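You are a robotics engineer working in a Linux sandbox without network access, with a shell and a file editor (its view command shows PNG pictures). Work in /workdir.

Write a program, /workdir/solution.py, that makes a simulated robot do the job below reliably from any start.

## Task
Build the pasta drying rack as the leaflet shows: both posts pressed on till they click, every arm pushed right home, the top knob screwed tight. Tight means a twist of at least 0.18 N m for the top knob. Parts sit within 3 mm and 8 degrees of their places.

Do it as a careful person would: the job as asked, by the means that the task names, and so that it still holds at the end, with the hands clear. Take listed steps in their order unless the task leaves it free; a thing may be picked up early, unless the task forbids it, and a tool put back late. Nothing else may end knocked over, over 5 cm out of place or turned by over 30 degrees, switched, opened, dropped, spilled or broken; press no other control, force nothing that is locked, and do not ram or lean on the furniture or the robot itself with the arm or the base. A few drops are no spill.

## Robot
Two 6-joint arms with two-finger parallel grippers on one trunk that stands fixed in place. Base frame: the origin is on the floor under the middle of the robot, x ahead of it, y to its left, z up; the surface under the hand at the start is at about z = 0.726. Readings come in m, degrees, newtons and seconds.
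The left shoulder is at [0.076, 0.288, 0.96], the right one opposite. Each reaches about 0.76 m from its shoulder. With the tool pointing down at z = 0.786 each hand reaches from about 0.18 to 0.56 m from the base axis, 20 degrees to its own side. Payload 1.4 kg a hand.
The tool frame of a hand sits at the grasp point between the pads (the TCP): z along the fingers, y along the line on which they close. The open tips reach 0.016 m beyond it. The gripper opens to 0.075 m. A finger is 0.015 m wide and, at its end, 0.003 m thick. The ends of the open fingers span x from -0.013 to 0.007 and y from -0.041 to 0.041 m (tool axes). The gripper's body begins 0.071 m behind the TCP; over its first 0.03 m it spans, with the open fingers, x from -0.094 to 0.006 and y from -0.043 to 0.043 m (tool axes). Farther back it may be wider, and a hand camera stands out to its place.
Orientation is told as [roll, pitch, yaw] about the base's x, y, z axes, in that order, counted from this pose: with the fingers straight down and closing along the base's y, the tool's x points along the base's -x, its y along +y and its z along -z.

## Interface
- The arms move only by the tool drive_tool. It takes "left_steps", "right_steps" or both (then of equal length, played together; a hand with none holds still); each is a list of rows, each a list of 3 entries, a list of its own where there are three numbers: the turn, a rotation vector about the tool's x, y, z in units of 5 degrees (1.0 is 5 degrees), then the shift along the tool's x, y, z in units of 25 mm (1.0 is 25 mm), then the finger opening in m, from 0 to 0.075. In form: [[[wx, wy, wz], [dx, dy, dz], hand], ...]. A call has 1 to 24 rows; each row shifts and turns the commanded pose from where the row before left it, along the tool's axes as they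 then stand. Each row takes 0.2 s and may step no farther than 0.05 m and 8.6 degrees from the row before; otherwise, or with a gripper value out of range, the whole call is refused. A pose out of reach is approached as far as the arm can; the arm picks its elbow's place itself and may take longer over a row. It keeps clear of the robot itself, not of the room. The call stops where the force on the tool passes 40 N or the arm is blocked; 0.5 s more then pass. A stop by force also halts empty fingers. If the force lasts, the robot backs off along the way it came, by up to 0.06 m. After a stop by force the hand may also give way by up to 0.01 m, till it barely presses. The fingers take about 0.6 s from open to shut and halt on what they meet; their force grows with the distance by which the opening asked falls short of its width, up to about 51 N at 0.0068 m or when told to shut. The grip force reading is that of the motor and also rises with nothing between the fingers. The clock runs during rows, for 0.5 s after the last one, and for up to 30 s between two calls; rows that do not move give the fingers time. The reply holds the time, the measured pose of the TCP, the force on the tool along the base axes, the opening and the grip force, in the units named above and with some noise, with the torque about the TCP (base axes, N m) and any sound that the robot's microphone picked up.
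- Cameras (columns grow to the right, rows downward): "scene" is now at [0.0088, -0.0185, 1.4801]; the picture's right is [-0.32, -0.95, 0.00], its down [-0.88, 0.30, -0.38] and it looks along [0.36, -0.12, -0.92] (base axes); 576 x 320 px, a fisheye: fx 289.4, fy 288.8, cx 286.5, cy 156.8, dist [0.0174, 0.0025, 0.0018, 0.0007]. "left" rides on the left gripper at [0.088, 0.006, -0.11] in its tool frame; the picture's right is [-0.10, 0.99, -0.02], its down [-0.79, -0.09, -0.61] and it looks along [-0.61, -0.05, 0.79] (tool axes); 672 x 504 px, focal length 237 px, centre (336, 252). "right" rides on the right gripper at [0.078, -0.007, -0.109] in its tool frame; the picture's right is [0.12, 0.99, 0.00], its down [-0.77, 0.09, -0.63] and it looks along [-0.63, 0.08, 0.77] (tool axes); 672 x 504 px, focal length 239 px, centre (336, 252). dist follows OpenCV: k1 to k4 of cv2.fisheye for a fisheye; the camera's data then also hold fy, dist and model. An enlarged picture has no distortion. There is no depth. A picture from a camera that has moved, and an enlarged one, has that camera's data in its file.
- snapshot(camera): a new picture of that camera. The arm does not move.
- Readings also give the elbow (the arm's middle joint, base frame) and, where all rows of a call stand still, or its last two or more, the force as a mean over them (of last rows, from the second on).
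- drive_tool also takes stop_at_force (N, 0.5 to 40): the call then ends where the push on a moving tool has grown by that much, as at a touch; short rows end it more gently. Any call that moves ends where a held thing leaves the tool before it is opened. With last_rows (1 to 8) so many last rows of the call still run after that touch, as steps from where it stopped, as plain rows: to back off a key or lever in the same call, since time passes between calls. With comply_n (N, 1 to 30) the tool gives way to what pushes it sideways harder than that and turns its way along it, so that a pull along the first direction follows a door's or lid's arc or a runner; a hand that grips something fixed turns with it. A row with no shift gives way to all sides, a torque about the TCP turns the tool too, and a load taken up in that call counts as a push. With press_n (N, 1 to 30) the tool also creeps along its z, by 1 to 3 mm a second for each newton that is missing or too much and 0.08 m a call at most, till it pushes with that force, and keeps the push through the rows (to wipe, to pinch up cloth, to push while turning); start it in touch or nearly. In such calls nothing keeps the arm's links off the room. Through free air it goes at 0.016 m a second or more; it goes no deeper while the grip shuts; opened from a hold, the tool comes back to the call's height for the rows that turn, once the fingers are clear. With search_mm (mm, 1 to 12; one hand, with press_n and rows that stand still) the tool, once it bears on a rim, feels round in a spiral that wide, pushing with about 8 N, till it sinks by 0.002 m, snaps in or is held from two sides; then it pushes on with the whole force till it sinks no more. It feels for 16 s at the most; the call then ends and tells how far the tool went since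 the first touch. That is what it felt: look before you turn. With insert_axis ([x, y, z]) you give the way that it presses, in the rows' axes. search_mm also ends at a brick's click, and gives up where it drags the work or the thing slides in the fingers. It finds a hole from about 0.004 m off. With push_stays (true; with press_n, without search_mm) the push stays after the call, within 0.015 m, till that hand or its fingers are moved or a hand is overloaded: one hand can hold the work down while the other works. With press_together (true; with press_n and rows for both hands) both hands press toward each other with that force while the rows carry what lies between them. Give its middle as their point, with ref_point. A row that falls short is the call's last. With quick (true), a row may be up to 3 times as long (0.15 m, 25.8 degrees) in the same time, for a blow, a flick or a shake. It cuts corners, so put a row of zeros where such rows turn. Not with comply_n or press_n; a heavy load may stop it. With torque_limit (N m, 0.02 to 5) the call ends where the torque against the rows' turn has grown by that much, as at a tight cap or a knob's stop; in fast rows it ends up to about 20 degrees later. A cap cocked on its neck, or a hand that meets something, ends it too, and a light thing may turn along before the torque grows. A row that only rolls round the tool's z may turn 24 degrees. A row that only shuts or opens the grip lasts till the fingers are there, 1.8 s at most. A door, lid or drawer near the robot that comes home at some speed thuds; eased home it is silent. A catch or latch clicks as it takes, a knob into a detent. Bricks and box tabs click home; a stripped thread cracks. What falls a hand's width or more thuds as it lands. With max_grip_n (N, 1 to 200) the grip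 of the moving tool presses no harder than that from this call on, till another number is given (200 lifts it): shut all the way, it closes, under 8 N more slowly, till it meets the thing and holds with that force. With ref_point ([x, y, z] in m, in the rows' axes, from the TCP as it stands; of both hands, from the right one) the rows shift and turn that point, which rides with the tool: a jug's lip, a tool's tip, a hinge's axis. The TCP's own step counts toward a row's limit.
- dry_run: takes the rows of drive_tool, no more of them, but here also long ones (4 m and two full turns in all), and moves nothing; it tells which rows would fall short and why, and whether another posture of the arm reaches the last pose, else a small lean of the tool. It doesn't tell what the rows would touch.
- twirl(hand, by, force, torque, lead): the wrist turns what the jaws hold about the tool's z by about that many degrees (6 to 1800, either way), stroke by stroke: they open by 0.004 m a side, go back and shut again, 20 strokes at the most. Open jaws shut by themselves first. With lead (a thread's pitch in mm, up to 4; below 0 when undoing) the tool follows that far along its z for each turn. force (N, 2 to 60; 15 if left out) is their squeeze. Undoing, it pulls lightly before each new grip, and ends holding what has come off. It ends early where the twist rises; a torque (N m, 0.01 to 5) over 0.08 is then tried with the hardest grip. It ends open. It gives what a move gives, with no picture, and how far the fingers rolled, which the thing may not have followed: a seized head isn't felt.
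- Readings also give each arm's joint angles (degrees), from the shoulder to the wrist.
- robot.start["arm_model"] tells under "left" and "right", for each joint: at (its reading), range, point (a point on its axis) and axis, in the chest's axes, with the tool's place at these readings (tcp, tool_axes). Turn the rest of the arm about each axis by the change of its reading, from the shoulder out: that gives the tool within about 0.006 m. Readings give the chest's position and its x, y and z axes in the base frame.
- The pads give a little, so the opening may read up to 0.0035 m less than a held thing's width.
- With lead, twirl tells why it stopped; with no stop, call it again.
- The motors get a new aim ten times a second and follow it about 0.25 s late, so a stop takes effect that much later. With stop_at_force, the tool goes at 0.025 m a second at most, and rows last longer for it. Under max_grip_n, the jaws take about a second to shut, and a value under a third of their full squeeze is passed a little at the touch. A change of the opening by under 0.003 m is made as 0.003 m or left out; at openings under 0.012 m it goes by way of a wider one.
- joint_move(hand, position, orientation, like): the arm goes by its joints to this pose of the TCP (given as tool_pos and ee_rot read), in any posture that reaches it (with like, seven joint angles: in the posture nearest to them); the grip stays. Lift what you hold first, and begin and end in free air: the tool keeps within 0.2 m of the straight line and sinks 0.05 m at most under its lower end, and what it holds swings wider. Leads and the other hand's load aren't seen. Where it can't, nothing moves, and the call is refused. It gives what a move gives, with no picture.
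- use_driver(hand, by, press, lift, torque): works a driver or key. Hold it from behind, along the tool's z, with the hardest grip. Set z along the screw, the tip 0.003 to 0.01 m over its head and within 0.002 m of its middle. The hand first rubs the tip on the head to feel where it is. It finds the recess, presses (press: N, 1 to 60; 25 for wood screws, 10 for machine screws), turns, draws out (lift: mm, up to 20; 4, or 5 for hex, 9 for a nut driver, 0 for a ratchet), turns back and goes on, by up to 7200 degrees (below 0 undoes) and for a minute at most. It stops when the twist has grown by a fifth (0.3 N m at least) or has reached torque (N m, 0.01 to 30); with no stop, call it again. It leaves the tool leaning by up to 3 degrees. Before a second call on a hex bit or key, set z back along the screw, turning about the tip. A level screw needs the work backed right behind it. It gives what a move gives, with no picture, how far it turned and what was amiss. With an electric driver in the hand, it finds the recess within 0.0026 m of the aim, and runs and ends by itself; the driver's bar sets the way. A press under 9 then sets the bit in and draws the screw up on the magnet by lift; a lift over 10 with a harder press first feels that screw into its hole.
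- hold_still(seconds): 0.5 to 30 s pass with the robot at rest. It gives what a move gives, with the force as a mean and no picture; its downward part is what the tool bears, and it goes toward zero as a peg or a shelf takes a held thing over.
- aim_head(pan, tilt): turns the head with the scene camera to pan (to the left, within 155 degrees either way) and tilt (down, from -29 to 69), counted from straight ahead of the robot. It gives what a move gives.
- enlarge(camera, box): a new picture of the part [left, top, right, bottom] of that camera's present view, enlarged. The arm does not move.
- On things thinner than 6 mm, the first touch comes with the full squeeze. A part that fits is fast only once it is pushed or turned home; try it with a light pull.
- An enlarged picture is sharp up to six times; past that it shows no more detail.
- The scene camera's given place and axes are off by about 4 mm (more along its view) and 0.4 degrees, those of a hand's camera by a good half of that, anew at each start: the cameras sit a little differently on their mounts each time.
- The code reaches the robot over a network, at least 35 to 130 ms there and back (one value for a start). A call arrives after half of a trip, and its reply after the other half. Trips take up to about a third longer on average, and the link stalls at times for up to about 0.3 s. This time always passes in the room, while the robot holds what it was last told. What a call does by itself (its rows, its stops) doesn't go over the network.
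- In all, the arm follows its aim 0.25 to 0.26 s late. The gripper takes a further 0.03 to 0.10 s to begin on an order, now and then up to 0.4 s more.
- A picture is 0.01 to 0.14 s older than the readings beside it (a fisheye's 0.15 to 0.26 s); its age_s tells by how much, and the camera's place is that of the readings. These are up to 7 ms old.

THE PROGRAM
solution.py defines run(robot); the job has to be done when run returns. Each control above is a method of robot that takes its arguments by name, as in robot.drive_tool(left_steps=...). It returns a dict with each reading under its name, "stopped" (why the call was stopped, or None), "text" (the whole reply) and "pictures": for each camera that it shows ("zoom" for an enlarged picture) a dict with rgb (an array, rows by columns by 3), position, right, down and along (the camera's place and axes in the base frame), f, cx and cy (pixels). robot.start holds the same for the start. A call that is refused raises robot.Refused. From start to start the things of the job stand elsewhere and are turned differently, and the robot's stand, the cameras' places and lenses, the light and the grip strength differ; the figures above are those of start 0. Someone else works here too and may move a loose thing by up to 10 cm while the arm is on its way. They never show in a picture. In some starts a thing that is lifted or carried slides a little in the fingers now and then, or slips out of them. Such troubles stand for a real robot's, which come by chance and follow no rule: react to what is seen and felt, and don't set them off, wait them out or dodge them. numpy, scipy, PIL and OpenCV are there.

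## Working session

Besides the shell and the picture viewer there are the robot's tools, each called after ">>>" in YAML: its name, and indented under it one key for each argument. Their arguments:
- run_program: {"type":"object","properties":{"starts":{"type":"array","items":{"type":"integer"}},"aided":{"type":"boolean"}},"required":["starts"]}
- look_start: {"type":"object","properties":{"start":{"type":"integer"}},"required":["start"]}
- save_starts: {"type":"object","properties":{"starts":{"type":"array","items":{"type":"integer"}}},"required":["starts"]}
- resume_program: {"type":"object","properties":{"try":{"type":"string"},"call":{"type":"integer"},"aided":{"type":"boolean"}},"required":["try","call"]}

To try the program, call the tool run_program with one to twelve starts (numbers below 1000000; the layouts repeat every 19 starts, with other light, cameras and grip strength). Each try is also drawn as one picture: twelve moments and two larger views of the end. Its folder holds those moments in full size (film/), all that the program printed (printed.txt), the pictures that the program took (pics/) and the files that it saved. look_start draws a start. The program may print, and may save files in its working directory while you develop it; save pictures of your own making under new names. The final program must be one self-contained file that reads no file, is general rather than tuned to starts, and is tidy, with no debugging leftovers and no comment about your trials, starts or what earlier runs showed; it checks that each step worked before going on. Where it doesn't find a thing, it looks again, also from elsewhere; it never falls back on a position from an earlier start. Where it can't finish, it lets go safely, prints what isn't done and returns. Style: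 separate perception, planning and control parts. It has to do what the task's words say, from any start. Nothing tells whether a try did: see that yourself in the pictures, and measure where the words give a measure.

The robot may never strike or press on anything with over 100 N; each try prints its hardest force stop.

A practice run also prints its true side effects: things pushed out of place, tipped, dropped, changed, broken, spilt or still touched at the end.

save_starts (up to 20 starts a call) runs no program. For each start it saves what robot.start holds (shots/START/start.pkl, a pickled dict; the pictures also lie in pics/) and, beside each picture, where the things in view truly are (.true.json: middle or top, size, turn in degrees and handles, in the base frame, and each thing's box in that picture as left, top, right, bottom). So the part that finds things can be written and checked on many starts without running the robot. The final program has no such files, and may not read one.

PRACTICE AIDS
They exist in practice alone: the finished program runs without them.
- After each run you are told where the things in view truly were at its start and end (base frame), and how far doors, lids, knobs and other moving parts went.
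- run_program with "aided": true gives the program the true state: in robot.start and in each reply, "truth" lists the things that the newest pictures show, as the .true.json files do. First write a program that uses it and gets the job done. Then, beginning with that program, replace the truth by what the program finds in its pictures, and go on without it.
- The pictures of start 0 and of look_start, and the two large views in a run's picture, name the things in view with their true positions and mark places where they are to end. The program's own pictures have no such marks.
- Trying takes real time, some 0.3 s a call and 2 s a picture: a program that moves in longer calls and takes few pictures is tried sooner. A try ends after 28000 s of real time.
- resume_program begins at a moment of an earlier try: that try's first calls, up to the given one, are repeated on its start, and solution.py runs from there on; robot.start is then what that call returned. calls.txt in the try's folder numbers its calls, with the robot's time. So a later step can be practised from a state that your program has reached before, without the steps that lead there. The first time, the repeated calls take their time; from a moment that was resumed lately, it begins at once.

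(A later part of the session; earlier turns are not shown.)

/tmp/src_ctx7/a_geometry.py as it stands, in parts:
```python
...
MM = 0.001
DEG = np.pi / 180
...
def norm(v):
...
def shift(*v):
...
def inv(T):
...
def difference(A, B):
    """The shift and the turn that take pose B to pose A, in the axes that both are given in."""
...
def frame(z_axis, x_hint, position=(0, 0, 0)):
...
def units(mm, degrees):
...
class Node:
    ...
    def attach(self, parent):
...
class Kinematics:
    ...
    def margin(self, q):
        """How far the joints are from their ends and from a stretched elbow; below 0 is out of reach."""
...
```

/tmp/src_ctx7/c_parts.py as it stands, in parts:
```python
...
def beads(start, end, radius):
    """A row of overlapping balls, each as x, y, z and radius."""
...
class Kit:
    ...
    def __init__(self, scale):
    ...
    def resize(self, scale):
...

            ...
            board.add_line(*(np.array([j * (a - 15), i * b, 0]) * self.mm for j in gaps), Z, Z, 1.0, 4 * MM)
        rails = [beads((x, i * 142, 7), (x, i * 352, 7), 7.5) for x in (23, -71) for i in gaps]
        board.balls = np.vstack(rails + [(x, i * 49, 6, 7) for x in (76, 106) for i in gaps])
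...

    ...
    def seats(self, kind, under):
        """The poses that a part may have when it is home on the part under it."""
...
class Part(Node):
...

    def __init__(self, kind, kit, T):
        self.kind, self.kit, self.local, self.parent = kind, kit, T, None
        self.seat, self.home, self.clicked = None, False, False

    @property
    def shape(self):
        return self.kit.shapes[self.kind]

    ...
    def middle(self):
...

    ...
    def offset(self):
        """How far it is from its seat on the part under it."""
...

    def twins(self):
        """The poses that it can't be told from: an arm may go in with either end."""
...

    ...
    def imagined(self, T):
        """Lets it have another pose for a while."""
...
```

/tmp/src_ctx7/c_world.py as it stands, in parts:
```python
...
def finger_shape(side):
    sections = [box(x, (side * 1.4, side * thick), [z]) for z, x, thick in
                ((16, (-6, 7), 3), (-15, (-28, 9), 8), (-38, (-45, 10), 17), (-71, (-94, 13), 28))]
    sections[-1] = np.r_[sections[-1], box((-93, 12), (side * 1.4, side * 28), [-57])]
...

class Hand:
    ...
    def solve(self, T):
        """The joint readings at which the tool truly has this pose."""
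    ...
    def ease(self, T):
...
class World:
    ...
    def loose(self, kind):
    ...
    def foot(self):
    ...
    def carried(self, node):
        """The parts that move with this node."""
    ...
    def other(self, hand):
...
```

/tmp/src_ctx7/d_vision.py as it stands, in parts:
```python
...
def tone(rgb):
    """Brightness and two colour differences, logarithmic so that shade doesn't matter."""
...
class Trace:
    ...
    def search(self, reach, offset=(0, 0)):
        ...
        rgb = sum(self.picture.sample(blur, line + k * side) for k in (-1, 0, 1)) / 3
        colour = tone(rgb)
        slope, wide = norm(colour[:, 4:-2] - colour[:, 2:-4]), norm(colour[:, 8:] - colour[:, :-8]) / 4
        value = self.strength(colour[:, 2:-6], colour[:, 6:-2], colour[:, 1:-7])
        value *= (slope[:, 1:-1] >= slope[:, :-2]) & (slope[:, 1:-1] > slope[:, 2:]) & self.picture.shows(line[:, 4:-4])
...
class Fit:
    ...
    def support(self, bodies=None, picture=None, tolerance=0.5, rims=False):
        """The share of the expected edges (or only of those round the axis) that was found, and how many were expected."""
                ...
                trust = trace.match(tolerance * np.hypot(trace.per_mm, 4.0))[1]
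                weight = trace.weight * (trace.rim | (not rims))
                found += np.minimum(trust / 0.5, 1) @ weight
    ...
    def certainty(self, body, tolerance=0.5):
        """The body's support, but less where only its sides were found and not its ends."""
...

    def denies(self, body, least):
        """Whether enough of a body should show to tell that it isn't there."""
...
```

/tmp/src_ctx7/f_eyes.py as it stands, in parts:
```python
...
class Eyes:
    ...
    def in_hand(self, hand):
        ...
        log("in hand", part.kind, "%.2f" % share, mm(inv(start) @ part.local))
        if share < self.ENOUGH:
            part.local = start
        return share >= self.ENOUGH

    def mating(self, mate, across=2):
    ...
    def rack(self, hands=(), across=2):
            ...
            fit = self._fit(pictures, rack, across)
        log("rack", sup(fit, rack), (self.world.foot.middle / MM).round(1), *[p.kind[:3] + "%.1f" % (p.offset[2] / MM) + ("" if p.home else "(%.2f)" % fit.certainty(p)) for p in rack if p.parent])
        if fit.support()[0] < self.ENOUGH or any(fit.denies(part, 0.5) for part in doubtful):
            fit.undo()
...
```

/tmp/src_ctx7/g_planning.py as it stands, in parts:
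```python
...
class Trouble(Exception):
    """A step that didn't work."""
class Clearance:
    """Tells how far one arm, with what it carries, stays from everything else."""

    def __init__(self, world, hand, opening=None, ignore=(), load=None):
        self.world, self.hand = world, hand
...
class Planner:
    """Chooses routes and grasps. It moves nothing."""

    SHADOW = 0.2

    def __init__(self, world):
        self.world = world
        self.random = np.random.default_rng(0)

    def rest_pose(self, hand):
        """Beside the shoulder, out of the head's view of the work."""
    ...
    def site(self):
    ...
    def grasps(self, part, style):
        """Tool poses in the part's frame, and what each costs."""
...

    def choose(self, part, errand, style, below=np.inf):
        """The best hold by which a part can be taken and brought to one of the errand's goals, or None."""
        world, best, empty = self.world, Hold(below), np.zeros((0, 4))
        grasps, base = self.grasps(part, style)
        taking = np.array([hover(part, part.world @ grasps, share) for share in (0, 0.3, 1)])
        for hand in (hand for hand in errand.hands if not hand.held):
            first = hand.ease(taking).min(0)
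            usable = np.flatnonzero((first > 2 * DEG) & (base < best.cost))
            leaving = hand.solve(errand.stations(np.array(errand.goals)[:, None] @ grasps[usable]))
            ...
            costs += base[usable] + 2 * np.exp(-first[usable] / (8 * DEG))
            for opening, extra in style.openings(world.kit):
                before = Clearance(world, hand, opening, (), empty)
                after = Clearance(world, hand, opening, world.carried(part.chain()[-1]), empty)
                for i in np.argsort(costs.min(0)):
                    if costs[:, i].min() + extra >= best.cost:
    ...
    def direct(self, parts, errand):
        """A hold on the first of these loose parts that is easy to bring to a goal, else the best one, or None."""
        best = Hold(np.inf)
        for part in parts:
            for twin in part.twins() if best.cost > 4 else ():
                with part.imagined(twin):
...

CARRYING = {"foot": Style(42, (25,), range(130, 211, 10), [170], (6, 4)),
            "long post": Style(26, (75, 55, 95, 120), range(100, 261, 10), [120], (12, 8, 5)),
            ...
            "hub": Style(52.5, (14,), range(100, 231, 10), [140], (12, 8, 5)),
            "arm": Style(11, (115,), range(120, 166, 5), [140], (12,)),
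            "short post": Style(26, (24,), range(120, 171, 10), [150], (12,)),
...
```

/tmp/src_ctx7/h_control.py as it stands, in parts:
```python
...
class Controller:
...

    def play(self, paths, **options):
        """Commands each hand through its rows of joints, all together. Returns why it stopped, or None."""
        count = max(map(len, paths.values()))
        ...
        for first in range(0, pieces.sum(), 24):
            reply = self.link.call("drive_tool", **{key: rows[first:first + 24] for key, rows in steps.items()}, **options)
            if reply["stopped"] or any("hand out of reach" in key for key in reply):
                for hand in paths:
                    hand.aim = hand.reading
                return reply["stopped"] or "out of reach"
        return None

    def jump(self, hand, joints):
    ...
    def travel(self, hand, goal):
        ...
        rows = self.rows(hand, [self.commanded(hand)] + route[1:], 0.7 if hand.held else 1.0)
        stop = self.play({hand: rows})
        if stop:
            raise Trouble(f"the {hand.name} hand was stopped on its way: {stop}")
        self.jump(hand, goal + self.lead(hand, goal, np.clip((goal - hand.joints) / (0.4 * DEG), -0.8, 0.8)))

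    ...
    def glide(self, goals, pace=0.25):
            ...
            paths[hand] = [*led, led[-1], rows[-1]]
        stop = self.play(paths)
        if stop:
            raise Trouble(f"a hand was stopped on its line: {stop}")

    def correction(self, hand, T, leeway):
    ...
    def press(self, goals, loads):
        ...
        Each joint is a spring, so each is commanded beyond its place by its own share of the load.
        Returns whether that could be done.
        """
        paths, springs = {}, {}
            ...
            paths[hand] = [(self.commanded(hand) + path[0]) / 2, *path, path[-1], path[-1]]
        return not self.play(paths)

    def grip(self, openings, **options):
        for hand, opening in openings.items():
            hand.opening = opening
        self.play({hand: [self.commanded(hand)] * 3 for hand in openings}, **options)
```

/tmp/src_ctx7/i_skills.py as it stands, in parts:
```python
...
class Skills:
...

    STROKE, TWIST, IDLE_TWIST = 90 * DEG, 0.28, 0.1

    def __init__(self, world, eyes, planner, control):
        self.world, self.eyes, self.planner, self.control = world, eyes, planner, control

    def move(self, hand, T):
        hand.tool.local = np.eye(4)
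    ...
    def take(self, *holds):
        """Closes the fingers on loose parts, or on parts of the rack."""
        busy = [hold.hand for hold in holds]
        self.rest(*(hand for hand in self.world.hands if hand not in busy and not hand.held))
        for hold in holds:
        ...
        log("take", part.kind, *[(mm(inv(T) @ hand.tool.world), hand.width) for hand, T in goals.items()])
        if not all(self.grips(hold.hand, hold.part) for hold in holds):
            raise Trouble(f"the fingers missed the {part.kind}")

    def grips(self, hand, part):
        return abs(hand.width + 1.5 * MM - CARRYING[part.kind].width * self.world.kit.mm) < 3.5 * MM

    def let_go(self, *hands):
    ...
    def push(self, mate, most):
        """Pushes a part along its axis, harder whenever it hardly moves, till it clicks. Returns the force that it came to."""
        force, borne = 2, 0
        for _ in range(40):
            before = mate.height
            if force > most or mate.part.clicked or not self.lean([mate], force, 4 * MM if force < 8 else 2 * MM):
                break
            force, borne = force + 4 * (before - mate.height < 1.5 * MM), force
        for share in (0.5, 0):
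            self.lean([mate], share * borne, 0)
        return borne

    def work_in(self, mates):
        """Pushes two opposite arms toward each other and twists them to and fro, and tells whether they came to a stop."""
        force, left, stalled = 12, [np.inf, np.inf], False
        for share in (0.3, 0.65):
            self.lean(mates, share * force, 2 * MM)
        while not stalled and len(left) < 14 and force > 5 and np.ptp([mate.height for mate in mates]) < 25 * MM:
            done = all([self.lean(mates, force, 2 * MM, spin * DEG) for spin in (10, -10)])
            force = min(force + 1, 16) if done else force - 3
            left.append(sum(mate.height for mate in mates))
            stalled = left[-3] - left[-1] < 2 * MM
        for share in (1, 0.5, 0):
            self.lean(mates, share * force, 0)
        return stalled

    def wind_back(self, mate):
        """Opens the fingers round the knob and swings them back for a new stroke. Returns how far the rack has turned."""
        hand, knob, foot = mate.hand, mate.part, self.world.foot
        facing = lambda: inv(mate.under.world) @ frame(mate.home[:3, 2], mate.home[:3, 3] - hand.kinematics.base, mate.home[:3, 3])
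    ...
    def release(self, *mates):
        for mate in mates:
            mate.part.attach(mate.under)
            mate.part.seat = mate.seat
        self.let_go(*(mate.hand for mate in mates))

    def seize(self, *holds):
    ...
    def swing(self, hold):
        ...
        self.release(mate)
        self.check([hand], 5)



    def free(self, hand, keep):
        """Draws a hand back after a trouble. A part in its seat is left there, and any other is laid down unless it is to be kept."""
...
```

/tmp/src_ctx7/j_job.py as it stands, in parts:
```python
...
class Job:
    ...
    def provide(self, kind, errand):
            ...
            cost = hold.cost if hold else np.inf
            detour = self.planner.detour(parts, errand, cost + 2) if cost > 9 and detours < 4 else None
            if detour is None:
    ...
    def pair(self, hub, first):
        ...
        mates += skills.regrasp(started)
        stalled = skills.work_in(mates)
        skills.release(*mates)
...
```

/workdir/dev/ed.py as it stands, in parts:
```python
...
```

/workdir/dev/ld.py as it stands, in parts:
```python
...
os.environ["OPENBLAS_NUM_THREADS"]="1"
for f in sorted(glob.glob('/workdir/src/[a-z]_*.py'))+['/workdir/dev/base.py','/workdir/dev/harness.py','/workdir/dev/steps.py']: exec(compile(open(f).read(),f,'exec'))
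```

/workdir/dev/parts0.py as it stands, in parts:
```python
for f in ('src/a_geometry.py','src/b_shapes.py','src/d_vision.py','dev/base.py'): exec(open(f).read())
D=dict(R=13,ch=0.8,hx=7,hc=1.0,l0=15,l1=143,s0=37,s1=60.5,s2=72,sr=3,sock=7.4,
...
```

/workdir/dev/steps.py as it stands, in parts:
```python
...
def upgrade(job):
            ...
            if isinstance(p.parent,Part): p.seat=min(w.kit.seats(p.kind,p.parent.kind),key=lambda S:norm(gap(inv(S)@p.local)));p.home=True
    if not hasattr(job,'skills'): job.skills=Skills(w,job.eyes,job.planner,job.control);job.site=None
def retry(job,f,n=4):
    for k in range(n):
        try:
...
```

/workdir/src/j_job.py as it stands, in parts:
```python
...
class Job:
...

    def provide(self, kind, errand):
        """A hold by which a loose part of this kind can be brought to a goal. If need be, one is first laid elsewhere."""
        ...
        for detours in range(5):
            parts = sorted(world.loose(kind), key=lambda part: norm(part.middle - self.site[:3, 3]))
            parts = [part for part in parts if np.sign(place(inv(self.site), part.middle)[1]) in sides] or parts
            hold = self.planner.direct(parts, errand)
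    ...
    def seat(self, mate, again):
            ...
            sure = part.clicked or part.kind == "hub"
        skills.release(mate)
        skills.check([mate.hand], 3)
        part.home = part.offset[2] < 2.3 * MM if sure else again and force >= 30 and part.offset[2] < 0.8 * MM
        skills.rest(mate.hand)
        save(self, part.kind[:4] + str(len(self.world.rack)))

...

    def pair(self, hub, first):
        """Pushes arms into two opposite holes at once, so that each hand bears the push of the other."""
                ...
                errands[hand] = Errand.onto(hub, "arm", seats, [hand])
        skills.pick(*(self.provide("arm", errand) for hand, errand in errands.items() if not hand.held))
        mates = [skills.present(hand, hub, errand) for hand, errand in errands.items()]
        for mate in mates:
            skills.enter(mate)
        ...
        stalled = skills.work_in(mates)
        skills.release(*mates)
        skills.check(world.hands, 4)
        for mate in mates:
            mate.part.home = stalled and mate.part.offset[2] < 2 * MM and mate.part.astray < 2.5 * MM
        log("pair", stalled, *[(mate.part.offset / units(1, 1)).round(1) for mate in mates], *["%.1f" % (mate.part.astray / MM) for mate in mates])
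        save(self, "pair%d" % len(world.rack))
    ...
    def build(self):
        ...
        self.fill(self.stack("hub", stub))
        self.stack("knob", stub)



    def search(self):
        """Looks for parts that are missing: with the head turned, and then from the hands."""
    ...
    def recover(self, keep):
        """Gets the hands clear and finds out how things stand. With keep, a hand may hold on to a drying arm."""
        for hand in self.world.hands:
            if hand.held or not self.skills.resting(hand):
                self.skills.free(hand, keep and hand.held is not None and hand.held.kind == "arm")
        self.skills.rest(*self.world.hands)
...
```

View /workdir/view/a.png

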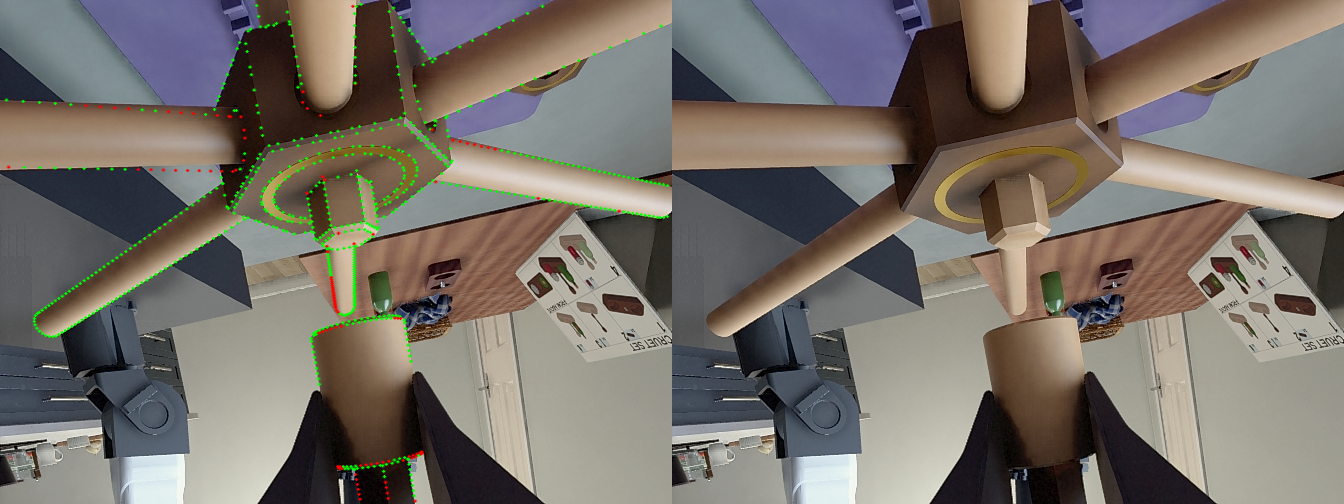

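```bash
cd /workdir && cat > /tmp/e.py <<'E'
exec(open('dev/ed.py').read())
edit('src/d_vision.py',
'''        colour = tone(rgb)
''','''        colour = tone(rgb)
        self.lit = np.clip((rgb.mean(-1).max(1) - 15) / 25, 0.15, 1) if self.body.shape.pale else 1
''',
"weight = trace.weight * (trace.rim | (not rims))","weight = trace.weight * trace.lit * (trace.rim | (not rims))",
'''    def denies(self''','''    def gauges(self, body):
        """Whether enough of a body's ends was found to tell where it is along its axis."""
        ends, count = self.support([body], rims=True)
        return ends > 0.5 and count >= 6

    def denies(self''')
edit('src/c_parts.py',
"rails = [beads((x, i * 142, 7), (x, i * 352, 7), 7.5) for x in (23, -71) for i in gaps]",
"rails = [(x, i * y, 6.5, 8.7) for x in (24, -70.5) for i in gaps for y in np.linspace(144, 354, 36)]",
"self.seat, self.home, self.clicked = None, False, False","self.seat, self.home, self.clicked, self.gauged = None, False, False, False")
cut('src/c_parts.py','''    @property
    def astray''','    def twins','')
edit('src/c_world.py',"(-15, (-28, 9), 8), (-38, (-45, 10), 17)","(-15, (-37, 9), 8), (-38, (-60, 10), 17)")
edit('src/f_eyes.py',
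'''        if fit.support()[0] < self.ENOUGH or any(''','''        for part in rack:
            part.gauged = fit.gauges(part)
        if fit.support()[0] < self.ENOUGH or any(''',
'''        if share < self.ENOUGH:
            part.local = start
        return share >= self.ENOUGH
''','''        unmoved = norm(difference(part.world, before) / units(2.5, 5)) < 1
        if share < (0.45 if unmoved else self.ENOUGH):
            part.local = start
            return False
        return True
''',
'''"(%.2f)" % fit.certainty(p)''','''"(%.2f,%.2f,%d)" % (fit.certainty(p), *fit.support([p], rims=True))''')
edit('src/g_planning.py',
'''        self.random = np.random.default_rng(0)
''','''        self.random = np.random.default_rng(0)
        self.failed = []
''',
'''    def choose(self, part''','''    def distrust(self, hand, part, grasps):
        """What these grasps cost more for being like those that have led to trouble."""
        traits = lambda G: np.concatenate([G[..., 2, :] / (0.2, 0.2, 0.2, 8 * MM), norm(G[..., None, :2, 3]) / (3 * MM)], -1)
        alike = [hold for hold in self.failed if hold.hand is hand and hold.part.kind == part.kind]
        return sum(1.5 * np.exp(-np.square(norm(traits(grasps) - traits(hold.grasp))) / 2) for hold in alike)

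    def choose(self, part''',
'''        grasps, base = self.grasps(part, style)
''','''        grasps, plain = self.grasps(part, style)
''',
'''            first = hand.ease(taking).min(0)
''','''            first, base = hand.ease(taking).min(0), plain + self.distrust(hand, part, grasps)
''',
'''    def __init__(self, world, hand, opening=None, ignore=(), load=None):''','''    def __init__(self, world, hand, opening=None, ignore=(), load=None):''',
'''                before = Clearance(world, hand, opening, (), empty)
                after = Clearance(world, hand, opening, world.carried(part.chain()[-1]), empty)
''','''                before = Clearance(world, hand, opening, yielding, empty)
                after = Clearance(world, hand, opening, yielding + world.carried(part.chain()[-1]), empty)
''',
'''            for opening, extra in style''','''            yielding = [] if world.other(hand).held else world.other(hand).bodies
            for opening, extra in style''',
'"foot": Style(42,','"foot": Style(43,',
'''"arm": Style(11, (115,), range(120, 166, 5), [140], (12,)),''','''"arm": Style(11, (115,), [*range(110, 166, 5), *range(200, 251, 10)], [140, 200], (12, 8)),''')
edit('src/i_skills.py',
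'''self.control = world, eyes, planner, control
''','''self.control = world, eyes, planner, control
        self.latest = []
''',
'''        busy = [hold.hand for hold in holds]
''','''        busy, self.latest = [hold.hand for hold in holds], list(holds)
''',
'''        if not all(self.grips(hold.hand, hold.part) for hold in holds):
''','''        missed = [hold for hold in holds if not self.grips(hold.hand, hold.part)]
        if missed:
            self.latest = missed
''',
'''        return abs(hand.width + 1.5 * MM - CARRYING[part.kind].width * self.world.kit.mm) < 3.5 * MM
''','''        """Whether the fingers stand as they do on this part. The pads give more on a wide, round one."""
        width = CARRYING[part.kind].width * self.world.kit.mm
        return 0.85 * width - 2 * MM < hand.width < width + 2 * MM
''',
'''        """Pushes two opposite arms toward each other and twists them to and fro, and tells whether they came to a stop."""
''','''        """Pushes two opposite arms toward each other and twists them to and fro. Tells whether they stopped under a firm push."""
''',
'''            stalled = left[-3] - left[-1] < 2 * MM
''','''            stalled = done and force > 12 and (left[-3] - left[-1] < 2 * MM or left[-2] < -5 * MM)
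''',
'''            mate.part.attach(mate.under)
            mate.part.seat = mate.seat
        self.let_go(*(mate.hand for mate in mates))
''','''            part, height = mate.part, np.clip(mate.height, 0, mate.entry)
            part.parent, part.seat, part.local = mate.under, mate.seat, mate.seat @ shift(height * Z)
        self.let_go(*(mate.hand for mate in mates))

    def gauge(self, *mates):
        """Lets go of parts in their seats, measures how deep they sit, and takes the hands away."""
        hands = [mate.hand for mate in mates]
        self.release(*mates)
        self.check(hands, 4)
        self.rest(*hands)
        if not all(mate.part.gauged and mate.part.offset[2] < self.HOME for mate in mates):
            self.check([])
''',
"    STROKE, TWIST, IDLE_TWIST = 90 * DEG, 0.28, 0.1\n","    HOME, STROKE, TWIST, IDLE_TWIST = 2.2 * MM, 90 * DEG, 0.28, 0.1\n",
'''        self.check([hand], 5)



''','''        self.check([hand], 5)

''')
edit('src/j_job.py',
"def provide(self, kind, errand):","def provide(self, kind, errand, spoken_for=()):",
'''            parts = sorted(world.loose(kind), key=lambda part: norm(part.middle - self.site[:3, 3]))
''','''            parts = [part for part in world.loose(kind) if part not in spoken_for]
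            parts.sort(key=lambda part: norm(part.middle - self.site[:3, 3]))
''',
'''        skills.release(mate)
        skills.check([mate.hand], 3)
        part.home = part.offset[2] < 2.3 * MM if sure else again and force >= 30 and part.offset[2] < 0.8 * MM
        skills.rest(mate.hand)
''','''        skills.gauge(mate)
        part.home = part.offset[2] < skills.HOME if sure else again and force >= 30 and part.offset[2] < skills.HOME / 2
''',
'''        skills.pick(*(self.provide("arm", errand) for hand, errand in errands.items() if not hand.held))
        mates = [skills.present(hand, hub, errand) for hand, errand in errands.items()]
''','''        mates = self.fetch_arms(hub, errands)
''',
'''        skills.release(*mates)
        skills.check(world.hands, 4)
''','''        skills.gauge(*mates)
''',
"mate.part.offset[2] < 2 * MM and mate.part.astray < 2.5 * MM","mate.part.offset[2] < skills.HOME",
''', *["%.1f" % (mate.part.astray / MM) for mate in mates])''',')',
'''    def pair(self, hub''','''    def fetch_arms(self, hub, errands):
        """Has each of these hands bring an arm before its hole. They pick them up at once where there is room."""
        holds, mates = {}, []
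        for hand, errand in errands.items():
            if not hand.held:
                holds[hand] = self.provide("arm", errand, [hold.part for hold in holds.values()])
        if len(holds) == 2 and sum(hand.side * hold.part.middle[1] for hand, hold in holds.items()) > 0.22:
            self.skills.pick(*holds.values())
        for hand, errand in errands.items():
            if not hand.held:
                self.skills.rest(self.world.other(hand))
                self.skills.pick(holds[hand])
        return [self.skills.present(hand, hub, errand) for hand, errand in errands.items()]

    def pair(self, hub''',
"        holds, mates = {}, []\n","        holds = {}\n",
'''        for hand, errand in errands.items():
            if not hand.held:
                self.skills.rest''','''        for hand in holds:
            if not hand.held:
                self.skills.rest''',
'''        self.stack("knob", stub)



''','''        self.stack("knob", stub)

''',
'''With keep, a hand may hold on to a drying arm."""
''','''With keep, a hand may hold on to a drying arm."""
        self.planner.failed += self.skills.latest
        self.skills.latest = []
''')
E
python /tmp/e.py && cat dev/p3.py; grep -n "spin\|offset\[5\]" src/i_skills.py | head -30
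```

```text
exec(open('/workdir/dev/ld.py').read())
def world(s):
    job=DEV['job']=_U(open(f'/workdir/worlds/{s}.pkl','rb')).load()[1];upgrade(job);return job
def tilt(G): return np.arctan2(-G[2,0],G[2,2])/DEG%360
def nm(h): return '%s%d/%.0f'%(h.hand.name[0],round(tilt(h.grasp)),h.cost) if h else 'NONE'
O=[]
def relay(s,h): h.part.world=h.goal;O.append(h.part.kind[0]+'('+nm(h)+')'+'^'*int(h.goal[2,2]>.7))
def plan(job,kind,under,seats,hands):
    w=job.world
    try: h=job.provide(kind,Errand.onto(under,kind,seats,hands));p=h.part
    except Trouble: h=None;p=w.loose(kind)[0]
    p.parent=under;p.seat=p.local=seats[0];p.home=True
    if kind!='arm' or not h or h.cost>5: O.append(kind[0].upper()+':'+nm(h))
if __name__=='__main__':
  Skills.relay=relay
  for s in map(int,sys.argv[1:]):
    job=world(s);w=job.world;job.site=job.planner.site();O.clear();t0=time.time()
    job.place_foot()
    def stack(kind,under):
        plan(job,kind,under,w.kit.seats(kind,under.kind),w.hands);return w.on(under,kind)[0]
    def arms(hub):
        for k in range(3):
            w.foot.world=w.foot.world@turn(2,heading(job.site[:3,1])-heading(hub.world[:3,0])-k*np.pi/3)
            for hand,hole in zip(w.hands,(k,k+3)): plan(job,'arm',hub,[w.kit.seats('arm','hub')[hole]],[hand])
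    post=stack('long post',w.foot);hub=stack('hub',post);job.clear_site();arms(hub);stub=stack('short post',post);arms(stack('hub',stub));stack('knob',stub)
    print(s,*O,'%.0fs'%(time.time()-t0),flush=True)
120:    def lean(self, mates, force, ahead, spin=0, twist=0):
121:        goals = {mate.hand: mate.tool_at(max(mate.height - ahead, min(mate.height, -3 * MM)), spin) for mate in mates}
149:                for share, spin in ((0, 0), (0.5, wiggle), (1, -wiggle)):
151:                        self.lean([mate], share * force, 3 * MM, spin)
152:                self.lean([mate], 0, 0, mate.offset[5])
177:            done = all([self.lean(mates, force, 2 * MM, spin * DEG) for spin in (10, -10)])
198:    def regrip(self, mate, spin):
200:        knob.world = mate.home @ shift(mate.height * Z) @ turn(2, spin)
202:        if spin != self.STROKE / 2:
222:                self.lean([mate], 0, 0, mate.offset[5])
229:            self.lean([mate], share * force, 0, mate.offset[5])
230:        for spin in range(26, -40, -4):
231:            if np.mean(twists[-3:]) < self.TWIST and self.lean([mate], force, 0, spin * DEG, 0.8 * self.TWIST):
235:            self.lean([mate], share * force, 0, mate.offset[5])
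```

```bash
cd /workdir && cat > /tmp/e.py <<'E'
exec(open('dev/ed.py').read())
edit('src/h_control.py',
'''                for hand in paths:
                    hand.aim = hand.reading
''','''                for hand in paths:
                    hand.aim, hand.flex = hand.reading, np.zeros(6)
                for hand in () if reply["stopped"] else paths:
                    self.jump(hand, hand.joints)
''',
'''        Returns whether that could be done.
''','''        Returns False, without moving, where the joints can't be wound up so far.
''',
'''        return not self.play(paths)
''','''        self.play(paths)
        return True
''',
'''        stop = self.play({hand: rows})
        if stop:
            raise Trouble(f"the {hand.name} hand was stopped on its way: {stop}")
''','''        self.play({hand: rows})
''',
'''        stop = self.play(paths)
        if stop:
            raise Trouble(f"a hand was stopped on its line: {stop}")
''','''        self.play(paths)
''',
'''                return reply["stopped"] or "out of reach"
        return None
''','''                raise Trouble(reply["stopped"] or "a pose was out of reach")
''',
'all together. Returns why it stopped, or None."""','all together."""',
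"def play(self, paths, **options)","def play(self, paths)",
"steps.items()}, **options)","steps.items()})",
"def grip(self, openings, **options)","def grip(self, openings)",
"for hand in openings}, **options)","for hand in openings})")
cut('src/i_skills.py','''        force, borne = 2, 0''','    def wind_back','''        force, borne = 2, 0
        with contextlib.suppress(Trouble):
            for _ in range(40):
                before = mate.height
                if force > most or mate.part.clicked or not self.lean([mate], force, 4 * MM if force < 8 else 2 * MM):
                    break
                force, borne = force + 4 * (before - mate.height < 1.5 * MM), force
            for share in (0.5, 0):
                self.lean([mate], share * borne, 0)
        return borne

    def work_in(self, mates, most):
        """Pushes two opposite arms toward each other and twists them to and fro. Tells whether they stopped under a firm push."""
        force, left, stalled = 12, [np.inf, np.inf], False
        for share in (0.3, 0.65):
            self.lean(mates, share * force, 2 * MM)
        while not stalled and len(left) < 14 and force > 5 and np.ptp([mate.height for mate in mates]) < 25 * MM:
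            if all(self.lean(mates, force, 2 * MM, spin * DEG) for spin in (10, -10)):
                left.append(sum(mate.height for mate in mates))
                force, stalled = min(force + 1, most), left[-3] - left[-1] < 2 * MM or left[-2] < -5 * MM
            else:
                force = most = force - 2
        for share in (0.8, 0.4, 0):
            self.lean(mates, share * force, 0)
        return stalled and force >= 10

''')
E
python /tmp/e.py; ls worlds | wc -l; (python dev/p3.py 0 1 2 3 4 5 6 7 8 9 > /tmp/p_a.txt 2>&1 &); python dev/p3.py 10 11 12 13 14 15 16 17 18 > /tmp/p_b.txt 2>&1; sleep 20; cat /tmp/p_a.txt /tmp/p_b.txt
```

```text
19
Traceback (most recent call last):
  File "/workdir/dev/p3.py", line 18, in <module>
    job.place_foot()
    ~~~~~~~~~~~~~~^^
  File "/workdir/src/j_job.py", line 60, in place_foot
    self.skills.relay(self.provide("foot", errand))
                      ~~~~~~~~~~~~^^^^^^^^^^^^^^^^
  File "/workdir/src/j_job.py", line 46, in provide
    hold = self.planner.direct(parts, errand)
  File "/workdir/src/g_planning.py", line 205, in direct
    best = self.choose(part, errand, CARRYING[part.kind], best.cost) or best
           ~~~~~~~~~~~^^^^^^^^^^^^^^^^^^^^^^^^^^^^^^^^^^^^^^^^^^^^^^
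  File "/workdir/src/g_planning.py", line 178, in choose
    first, base = hand.ease(taking).min(0), plain + self.distrust(hand, part, grasps)
                                                    ~~~~~~~~~~~~~^^^^^^^^^^^^^^^^^^^^
  File "/workdir/src/g_planning.py", line 169, in distrust
    alike = [hold for hold in self.failed if hold.hand is hand and hold.part.kind == part.kind]
                              ^^^^^^^^^^^
AttributeError: 'Planner' object has no attribute 'failed'
Traceback (most recent call last):
  File "/workdir/dev/p3.py", line 18, in <module>
    job.place_foot()
    ~~~~~~~~~~~~~~^^
  File "/workdir/src/j_job.py", line 60, in place_foot
    self.skills.relay(self.provide("foot", errand))
                      ~~~~~~~~~~~~^^^^^^^^^^^^^^^^
  File "/workdir/src/j_job.py", line 46, in provide
    hold = self.planner.direct(parts, errand)
  File "/workdir/src/g_planning.py", line 205, in direct
    best = self.choose(part, errand, CARRYING[part.kind], best.cost) or best
           ~~~~~~~~~~~^^^^^^^^^^^^^^^^^^^^^^^^^^^^^^^^^^^^^^^^^^^^^^
  File "/workdir/src/g_planning.py", line 178, in choose
    first, base = hand.ease(taking).min(0), plain + self.distrust(hand, part, grasps)
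                                                    ~~~~~~~~~~~~~^^^^^^^^^^^^^^^^^^^^
  File "/workdir/src/g_planning.py", line 169, in distrust
    alike = [hold for hold in self.failed if hold.hand is hand and hold.part.kind == part.kind]
                              ^^^^^^^^^^^
AttributeError: 'Planner' object has no attribute 'failed'
```

```bash
cd /workdir && cat > /tmp/e.py <<'E'
exec(open('dev/ed.py').read())
edit('src/j_job.py',"skills.work_in(mates)","skills.work_in(mates, 16 if errands else 22)")
edit('dev/base.py',"job.site=None\n","job.site=None\n    job.planner.__dict__.setdefault('failed',[]);job.skills.__dict__.setdefault('latest',[])\n")
E
python /tmp/e.py; (python dev/p3.py 0 1 2 3 4 5 6 7 8 9 > /tmp/p_a.txt 2>&1 &); python dev/p3.py 10 11 12 13 14 15 16 17 18 > /tmp/p_b.txt 2>&1; sleep 30; cat /tmp/p_a.txt /tmp/p_b.txt
```

```text
Traceback (most recent call last):
  File "/workdir/dev/p3.py", line 18, in <module>
    job.place_foot()
    ~~~~~~~~~~~~~~^^
  File "/workdir/src/j_job.py", line 60, in place_foot
    self.skills.relay(self.provide("foot", errand))
                      ~~~~~~~~~~~~^^^^^^^^^^^^^^^^
  File "/workdir/src/j_job.py", line 46, in provide
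    hold = self.planner.direct(parts, errand)
  File "/workdir/src/g_planning.py", line 205, in direct
    best = self.choose(part, errand, CARRYING[part.kind], best.cost) or best
           ~~~~~~~~~~~^^^^^^^^^^^^^^^^^^^^^^^^^^^^^^^^^^^^^^^^^^^^^^
  File "/workdir/src/g_planning.py", line 178, in choose
    first, base = hand.ease(taking).min(0), plain + self.distrust(hand, part, grasps)
                                                    ~~~~~~~~~~~~~^^^^^^^^^^^^^^^^^^^^
  File "/workdir/src/g_planning.py", line 169, in distrust
    alike = [hold for hold in self.failed if hold.hand is hand and hold.part.kind == part.kind]
                              ^^^^^^^^^^^
AttributeError: 'Planner' object has no attribute 'failed'
Traceback (most recent call last):
  File "/workdir/dev/p3.py", line 18, in <module>
    job.place_foot()
    ~~~~~~~~~~~~~~^^
  File "/workdir/src/j_job.py", line 60, in place_foot
    self.skills.relay(self.provide("foot", errand))
                      ~~~~~~~~~~~~^^^^^^^^^^^^^^^^
  File "/workdir/src/j_job.py", line 46, in provide
    hold = self.planner.direct(parts, errand)
  File "/workdir/src/g_planning.py", line 205, in direct
    best = self.choose(part, errand, CARRYING[part.kind], best.cost) or best
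           ~~~~~~~~~~~^^^^^^^^^^^^^^^^^^^^^^^^^^^^^^^^^^^^^^^^^^^^^^
  File "/workdir/src/g_planning.py", line 178, in choose
    first, base = hand.ease(taking).min(0), plain + self.distrust(hand, part, grasps)
                                                    ~~~~~~~~~~~~~^^^^^^^^^^^^^^^^^^^^
  File "/workdir/src/g_planning.py", line 169, in distrust
    alike = [hold for hold in self.failed if hold.hand is hand and hold.part.kind == part.kind]
                              ^^^^^^^^^^^
AttributeError: 'Planner' object has no attribute 'failed'Traceback (most recent call last):
  File "/tmp/e.py", line 3, in <module>
    edit('dev/base.py',"job.site=None\n","job.site=None\n    job.planner.__dict__.setdefault('failed',[]);job.skills.__dict__.setdefault('latest',[])\n")
    ~~~~^^^^^^^^^^^^^^^^^^^^^^^^^^^^^^^^^^^^^^^^^^^^^^^^^^^^^^^^^^^^^^^^^^^^^^^^^^^^^^^^^^^^^^^^^^^^^^^^^^^^^^^^^^^^^^^^^^^^^^^^^^^^^^^^^^^^^^^^^^^^^^^^^
  File "<string>", line 4, in edit
AssertionError: ('missing', 'job.site=None\n')
```

```bash
cd /workdir && cat > /tmp/e.py <<'E'
exec(open('dev/ed.py').read())
edit('dev/steps.py',"job.site=None\n","job.site=None\n    job.planner.__dict__.setdefault('failed',[]);job.skills.__dict__.setdefault('latest',[])\n")
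E
python /tmp/e.py; (python dev/p3.py 0 1 2 3 4 5 6 7 8 9 > /tmp/p_a.txt 2>&1 &); python dev/p3.py 10 11 12 13 14 15 16 17 18 > /tmp/p_b.txt 2>&1; while pgrep -f dev/p3.py >/dev/null; do sleep 3; done; tail -qn 12 /tmp/p_a.txt /tmp/p_b.txt
```

```text
0 f(l180/1)^ L:l120/6 H:r128/1 s(l50/12) S:l110/8 H:r140/0 K:r135/1 63s
1 f(r180/1)^ L:r110/7 H:r148/1 S:r120/6 H:r140/0 A:r110/6 K:r145/1 4s
2 f(l180/1)^ L:l120/8 H:r136/0 S:l110/7 H:l136/1 K:r135/2 2s
3 f(r180/1)^ L:l120/2 H:l140/0 s(l80/7) S:l130/3 H:r140/1 K:r135/2 27s
4 f(r180/1)^ l(l240/6) L:l120/1 H:l140/0 k(r180/2)^ S:l140/1 H:r140/0 K:r145/1 21s
5 L:l120/6 H:l136/1 s(l90/5) S:l125/2 H:l136/0 K:r135/1 7s
6 f(r180/1)^ l(l250/4) L:l120/1 H:r140/1 S:l140/1 H:l136/1 a(r100/17) k(r190/2)^ K:r145/1 156s
7 f(r180/1)^ l(r100/5) L:r120/3 H:l136/1 s(l80/3) S:l130/1 H:r144/0 K:r145/1 16s
8 L:l110/8 H:r144/0 k(r150/3)^ s(l270/3) S:l125/3 H:l144/0 K:r135/1 4s
9 f(l180/1)^ l(l90/11) L:l120/4 H:r136/0 k(l150/4)^ s(l230/5) S:l125/3 H:l140/0 K:l135/1 27s
10 f(r180/1)^ l(r80/4) L:r120/2 H:r140/0 s(l250/11) S:l115/3 H:l136/0 K:r145/1 62s
11 L:l120/3 H:l132/1 s(l60/8) S:l110/6 H:r140/0 K:r145/1 26s
12 f(l180/1)^ L:l120/5 H:l144/0 s(l60/6) S:l130/4 H:r136/0 K:r135/1 17s
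13 f(l180/1)^ L:l120/2 H:l128/1 S:l140/1 H:r120/1 K:r135/1 1s
14 f(r180/1)^ l(r240/4) L:r120/2 H:l140/0 s(l80/7) S:l125/3 H:r140/0 K:r145/1 37s
15 f(l180/1)^ l(l90/6) L:l130/3 H:r144/0 S:l130/2 H:l140/0 K:r135/1 12s
16 f(l180/1)^ L:l120/4 H:r144/0 k(r170/2)^ S:l105/6 H:l140/1 a(r60/11) K:r135/1 119s
17 f(l170/1)^ L:l120/7 H:r140/1 S:l140/1 H:l136/0 K:r135/1 1s
18 f(r180/1)^ l(l230/5) L:l120/2 H:l140/0 s(l250/4) S:l130/2 H:r140/0 K:r145/1 41s
```

```bash
cd /workdir && cat > /tmp/a.py <<'E'
import sys
src=open('dev/p3.py').read().replace("if __name__=='__main__':","""
_d=Planner.detour
def det(s,parts,errand,below):
    if parts[0].kind=='arm':
        w=s.world;print('arm at',[p.middle for p in parts],errand.hands[0].name,'site',w.foot.middle,errand.goals[0][:3,2],below)
        part=parts[0];hand=errand.hands[0]
        for tw in part.twins():
          with part.imagined(tw):
            G,b=s.grasps(part,CARRYING['arm'])
            taking=np.array([hover(part,part.world@G,x) for x in (0,.3,1)]);f=hand.ease(taking).min(0)
            lv=hand.solve(errand.stations(np.array(errand.goals)[:,None]@G));sec=hand.kinematics.margin(lv).min(0).max(0)
            c=Clearance(w,hand,0.029,(),np.zeros((0,4)));cl=np.array([c(hand.solve(taking[k]),0.01) for k in range(3)]).min(0)
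            t=np.array([round(tilt(g)) for g in G])
            for tt in np.unique(t):
                m=t==tt;print(tt,'%.0f %.0f %.1f'%(f[m].max()/DEG,sec[m].max()/DEG,cl[m].max()/MM),end=' | ')
            print()
        raise SystemExit
    return _d(s,parts,errand,below)
Planner.detour=det
if 1:""")
exec(src)
E
python /tmp/a.py 6; python /tmp/a.py 16
```

```text
arm at [array([0.275, 0.083, 0.745])] left site [ 0.298 -0.073  0.747] [0.173 0.982 0.07 ] inf
100 45 1 5.6 | 110 45 7 4.9 | 120 35 12 -1.6 | 130 20 16 -3.6 | 140 4 20 -25.7 | 150 -12 20 -1000.0 | 210 -29 31 -1000.0 | 220 -19 38 -1000.0 | 230 -10 37 -1000.0 | 240 -6 34 -1000.0 | 250 -2 39 -1000.0 | 260 1 31 -44.2 | 270 4 22 -40.3 | 
100 12 1 -29.8 | 110 16 7 -36.2 | 120 19 12 -47.5 | 130 23 16 -31.0 | 140 27 20 -23.5 | 150 22 20 -26.4 | 210 18 31 -46.4 | 220 27 38 -38.8 | 230 35 37 -26.3 | 240 38 34 -20.1 | 250 35 39 -20.4 | 260 41 31 -22.1 | 270 37 22 -11.3 | 
arm at [array([ 0.313, -0.11 ,  0.745])] right site [0.316 0.038 0.747] [ 0.087 -0.994  0.07 ] inf
100 48 1 4.8 | 110 39 8 5.9 | 120 24 13 0.5 | 130 9 18 -5.3 | 140 -7 20 -1000.0 | 150 -57 23 -1000.0 | 210 -34 29 -1000.0 | 220 -23 34 -1000.0 | 230 -14 37 -1000.0 | 240 -12 30 -1000.0 | 250 -9 36 -1000.0 | 260 -7 31 -1000.0 | 270 -5 22 -1000.0 | 
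100 2 1 -33.3 | 110 4 8 -34.8 | 120 6 13 -45.8 | 130 8 18 -58.4 | 140 8 20 -44.7 | 150 6 23 -33.9 | 210 14 29 -39.7 | 220 22 34 -27.2 | 230 30 37 -25.6 | 240 38 30 -15.4 | 250 40 36 -11.9 | 260 42 31 -0.3 | 270 40 22 4.2 | 
```

```bash
cd /workdir && cat > /tmp/e.py <<'E'
exec(open('dev/ed.py').read())
edit('src/g_planning.py',"if best.cost > 4 else ()","if best.cost > self.AWKWARD else ()","    SHADOW = 0.2\n","    SHADOW, AWKWARD = 0.2, 9\n","that is easy to bring to a goal, else","that isn't awkward to bring to a goal, else")
edit('src/j_job.py',"if cost > 9 and","if cost > Planner.AWKWARD and")
E
python /tmp/e.py; (python dev/p3.py 6 1 > /tmp/p_a.txt 2>&1 &); python dev/p3.py 16 13 > /tmp/p_b.txt 2>&1; while pgrep -f dev/p3.py >/dev/null; do sleep 3; done; tail -qn 12 /tmp/p_a.txt /tmp/p_b.txt
cat > dev/u.py <<'E'
def run(robot):
    Proxy(robot);job=load('043_start0/seated');w=job.world;sk=job.skills;L,R=w.hands
    knob=R.held;stub=[p for p in w.parts if p.kind=='short post'][0]
    mate=R.mate
    if mate is None:
        mate=Mate(R,stub,w.kit.seats('knob','short post')[0])
        mate.seat=inv(stub.world)@frame(mate.home[:3,2],mate.home[:3,3]-R.kinematics.base,mate.home[:3,3])
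    say((mate.offset/units(1,1)).round(1))
    for force in (24,30,35):
        tw=[]
        try:
            for share in (0.3,0.65,1): sk.lean([mate],share*force,0,mate.offset[5])
            for spin in range(int(mate.offset[5]/DEG)-4,-45,-4):
                if sk.lean([mate],force,0,spin*DEG,0.3): tw.append((round(mate.offset[5]/DEG),float(R.torque[2])))
            for share in (1,0.65,0.3,0): sk.lean([mate],share*force,0,mate.offset[5])
        except Trouble as t: say(t)
        say(force,*['%d:%.2f'%t for t in tw])
        say('rack',sk.wind_back(mate)/DEG,knob.offset[2]/MM)
        sk.regrip(mate,30*DEG)
E
dev/mk dev/u.py; python dev/mock.py dev/u.py 2>&1 | tail -8
```

```text
6 f(r180/1)^ l(l250/4) L:l120/1 H:r140/1 A:l110/5 S:l140/1 H:l136/1 a(r100/17) k(r190/2)^ K:r145/1 151s
1 f(r180/1)^ L:r110/7 H:r148/1 S:r120/6 H:r140/0 K:r145/1 2s
16 f(l180/1)^ L:l120/4 H:r144/0 k(r170/2)^ S:l105/6 H:l140/1 K:r135/1 2s
13 f(l180/1)^ L:l120/2 H:l128/1 S:l140/1 H:r120/1 K:r135/1 1s
#734 [-0.   0.   0.6  0.  -0.  25. ]
#758 24 21:0.00 17:0.00 13:0.00 9:0.00 5:0.00 1:0.00 -3:0.00 -7:0.00 -11:0.00 -15:0.00 -19:0.00 -23:0.00 -27:0.00 -31:0.00 -35:0.00 -39:0.00 -43:0.00
#762 rack 1.6699753804097954e-16 2.4694638131419477
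#789 30 25:0.00 21:0.00 17:0.00 13:0.00 9:0.00 5:0.00 1:0.00 -3:0.00 -7:0.00 -11:0.00 -15:0.00 -19:0.00 -23:0.00 -27:0.00 -31:0.00 -35:0.00 -39:0.00 -43:0.00
#793 rack 1.6699753804097954e-16 4.977187880517042
#820 35 25:0.00 21:0.00 17:0.00 13:0.00 9:0.00 5:0.00 1:0.00 -3:0.00 -7:0.00 -11:0.00 -15:0.00 -19:0.00 -23:0.00 -27:0.00 -31:0.00 -35:0.00 -39:0.00 -43:0.00
#824 rack 1.6699753804097954e-16 7.59883027694308
```

```bash
cd /workdir && dev/mk dev/u.py; python /tmp/a.py 6
```

```text
arm at [array([0.275, 0.083, 0.745])] left site [ 0.298 -0.073  0.747] [0.173 0.982 0.07 ] inf
100 45 1 5.6 | 110 45 7 4.9 | 120 35 12 -1.6 | 130 20 16 -3.6 | 140 4 20 -25.7 | 150 -12 20 -1000.0 | 210 -29 31 -1000.0 | 220 -19 38 -1000.0 | 230 -10 37 -1000.0 | 240 -6 34 -1000.0 | 250 -2 39 -1000.0 | 260 1 31 -44.2 | 270 4 22 -40.3 | 
100 12 1 -29.8 | 110 16 7 -36.2 | 120 19 12 -47.5 | 130 23 16 -31.0 | 140 27 20 -23.5 | 150 22 20 -26.4 | 210 18 31 -46.4 | 220 27 38 -38.8 | 230 35 37 -26.3 | 240 38 34 -20.1 | 250 35 39 -20.4 | 260 41 31 -22.1 | 270 37 22 -11.3 | 
```

>>> resume_program:
  try: "043_start0"
  call: 734

```text
start 0: the program ran to its end; ended at 1334 s after 84 calls; force stops 0; side effects: rack knob is still touched; picture: runs/047_start0/film.png
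truly, at the start (base frame, m): rack foot middle [0.36, -0.001, 0.751], turned -114.0 degrees; six-sided hub middle [0.606, -0.023, 0.743], turned -156.0 degrees; drying arm middle [0.446, 0.141, 0.749], turned 167.0 degrees; drying arm middle [0.455, 0.178, 0.749], turned 167.0 degrees; drying arm middle [0.464, 0.216, 0.749], turned 167.0 degrees; drying arm middle [0.473, 0.254, 0.749], turned 167.0 degrees; drying arm middle [0.482, 0.292, 0.749], turned 167.0 degrees; drying arm middle [0.491, 0.329, 0.749], turned 167.0 degrees; six-sided hub middle [0.503, -0.329, 0.747], turned -67.0 degrees; drying arm middle [0.377, -0.147, 0.749], turned 167.0 degrees; drying arm middle [0.368, -0.185, 0.749], turned 167.0 degrees; drying arm middle [0.359, -0.222, 0.749], turned 167.0 degrees; drying arm middle [0.35, -0.26, 0.749], turned 167.0 degrees; drying arm middle [0.341, -0.298, 0.749], turned 167.0 degrees; drying arm middle [0.332, -0.336, 0.749], turned 167.0 degrees; long post middle [0.524, -0.03, 0.748], turned 167.0 degrees
truly, at the end (base frame, m): rack foot middle [0.33, 0.021, 0.751], turned -180.0 degrees; six-sided hub middle [0.33, 0.021, 0.965], turned -154.0 degrees; drying arm middle [0.411, 0.02, 0.909], turned -1.0 degrees; drying arm middle [0.455, 0.178, 0.749], turned 167.0 degrees; drying arm middle [0.464, 0.216, 0.749], turned 167.0 degrees; drying arm middle [0.473, 0.254, 0.749], turned 167.0 degrees; drying arm middle [0.482, 0.292, 0.749], turned 167.0 degrees; drying arm middle [0.491, 0.329, 0.749], turned 167.0 degrees; six-sided hub middle [0.33, 0.021, 0.904], turned -60.0 degrees; drying arm middle [0.249, 0.022, 0.91], turned 179.0 degrees; drying arm middle [0.368, -0.185, 0.749], turned 167.0 degrees; drying arm middle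 [0.359, -0.222, 0.749], turned 167.0 degrees; drying arm middle [0.35, -0.26, 0.749], turned 167.0 degrees; drying arm middle [0.341, -0.298, 0.749], turned 167.0 degrees; drying arm middle [0.332, -0.336, 0.749], turned 167.0 degrees; long post middle [0.33, 0.021, 0.84], turned 179.0 degrees
#734 [-0.   0.   0.6  0.  -0.  25. ]
#758 24 21:0.28 17:0.31 13:0.37 10:0.42 6:0.44 2:0.46 -2:0.51 -6:0.53 -10:0.46 -14:0.48 -18:0.43 -22:0.47 -26:0.49 -30:0.46 -34:0.51 -38:0.53 -42:0.56
#762 rack -1.1227291684583838 0.5290397744069433
#790 30 27:0.44 23:0.61 20:0.65 16:0.66 12:0.65 8:0.59 4:0.64 1:0.82 -3:0.79 -7:0.77 -11:0.75 -15:0.85 -19:0.80 -23:0.76 -27:0.83 -31:0.81 -35:0.80 -39:0.77
#794 rack -31.19968238366722 0.6029061391976744
#809 stopped in row 6 (right hand): the arm was blocked (hand on something outside); the commanded pose is now the measured one
#809 35 28:0.63 24:0.64 20:0.66 16:0.65 13:0.67 8:0.68
#813 rack -0.8895329803181414 0.5341270361019917
```

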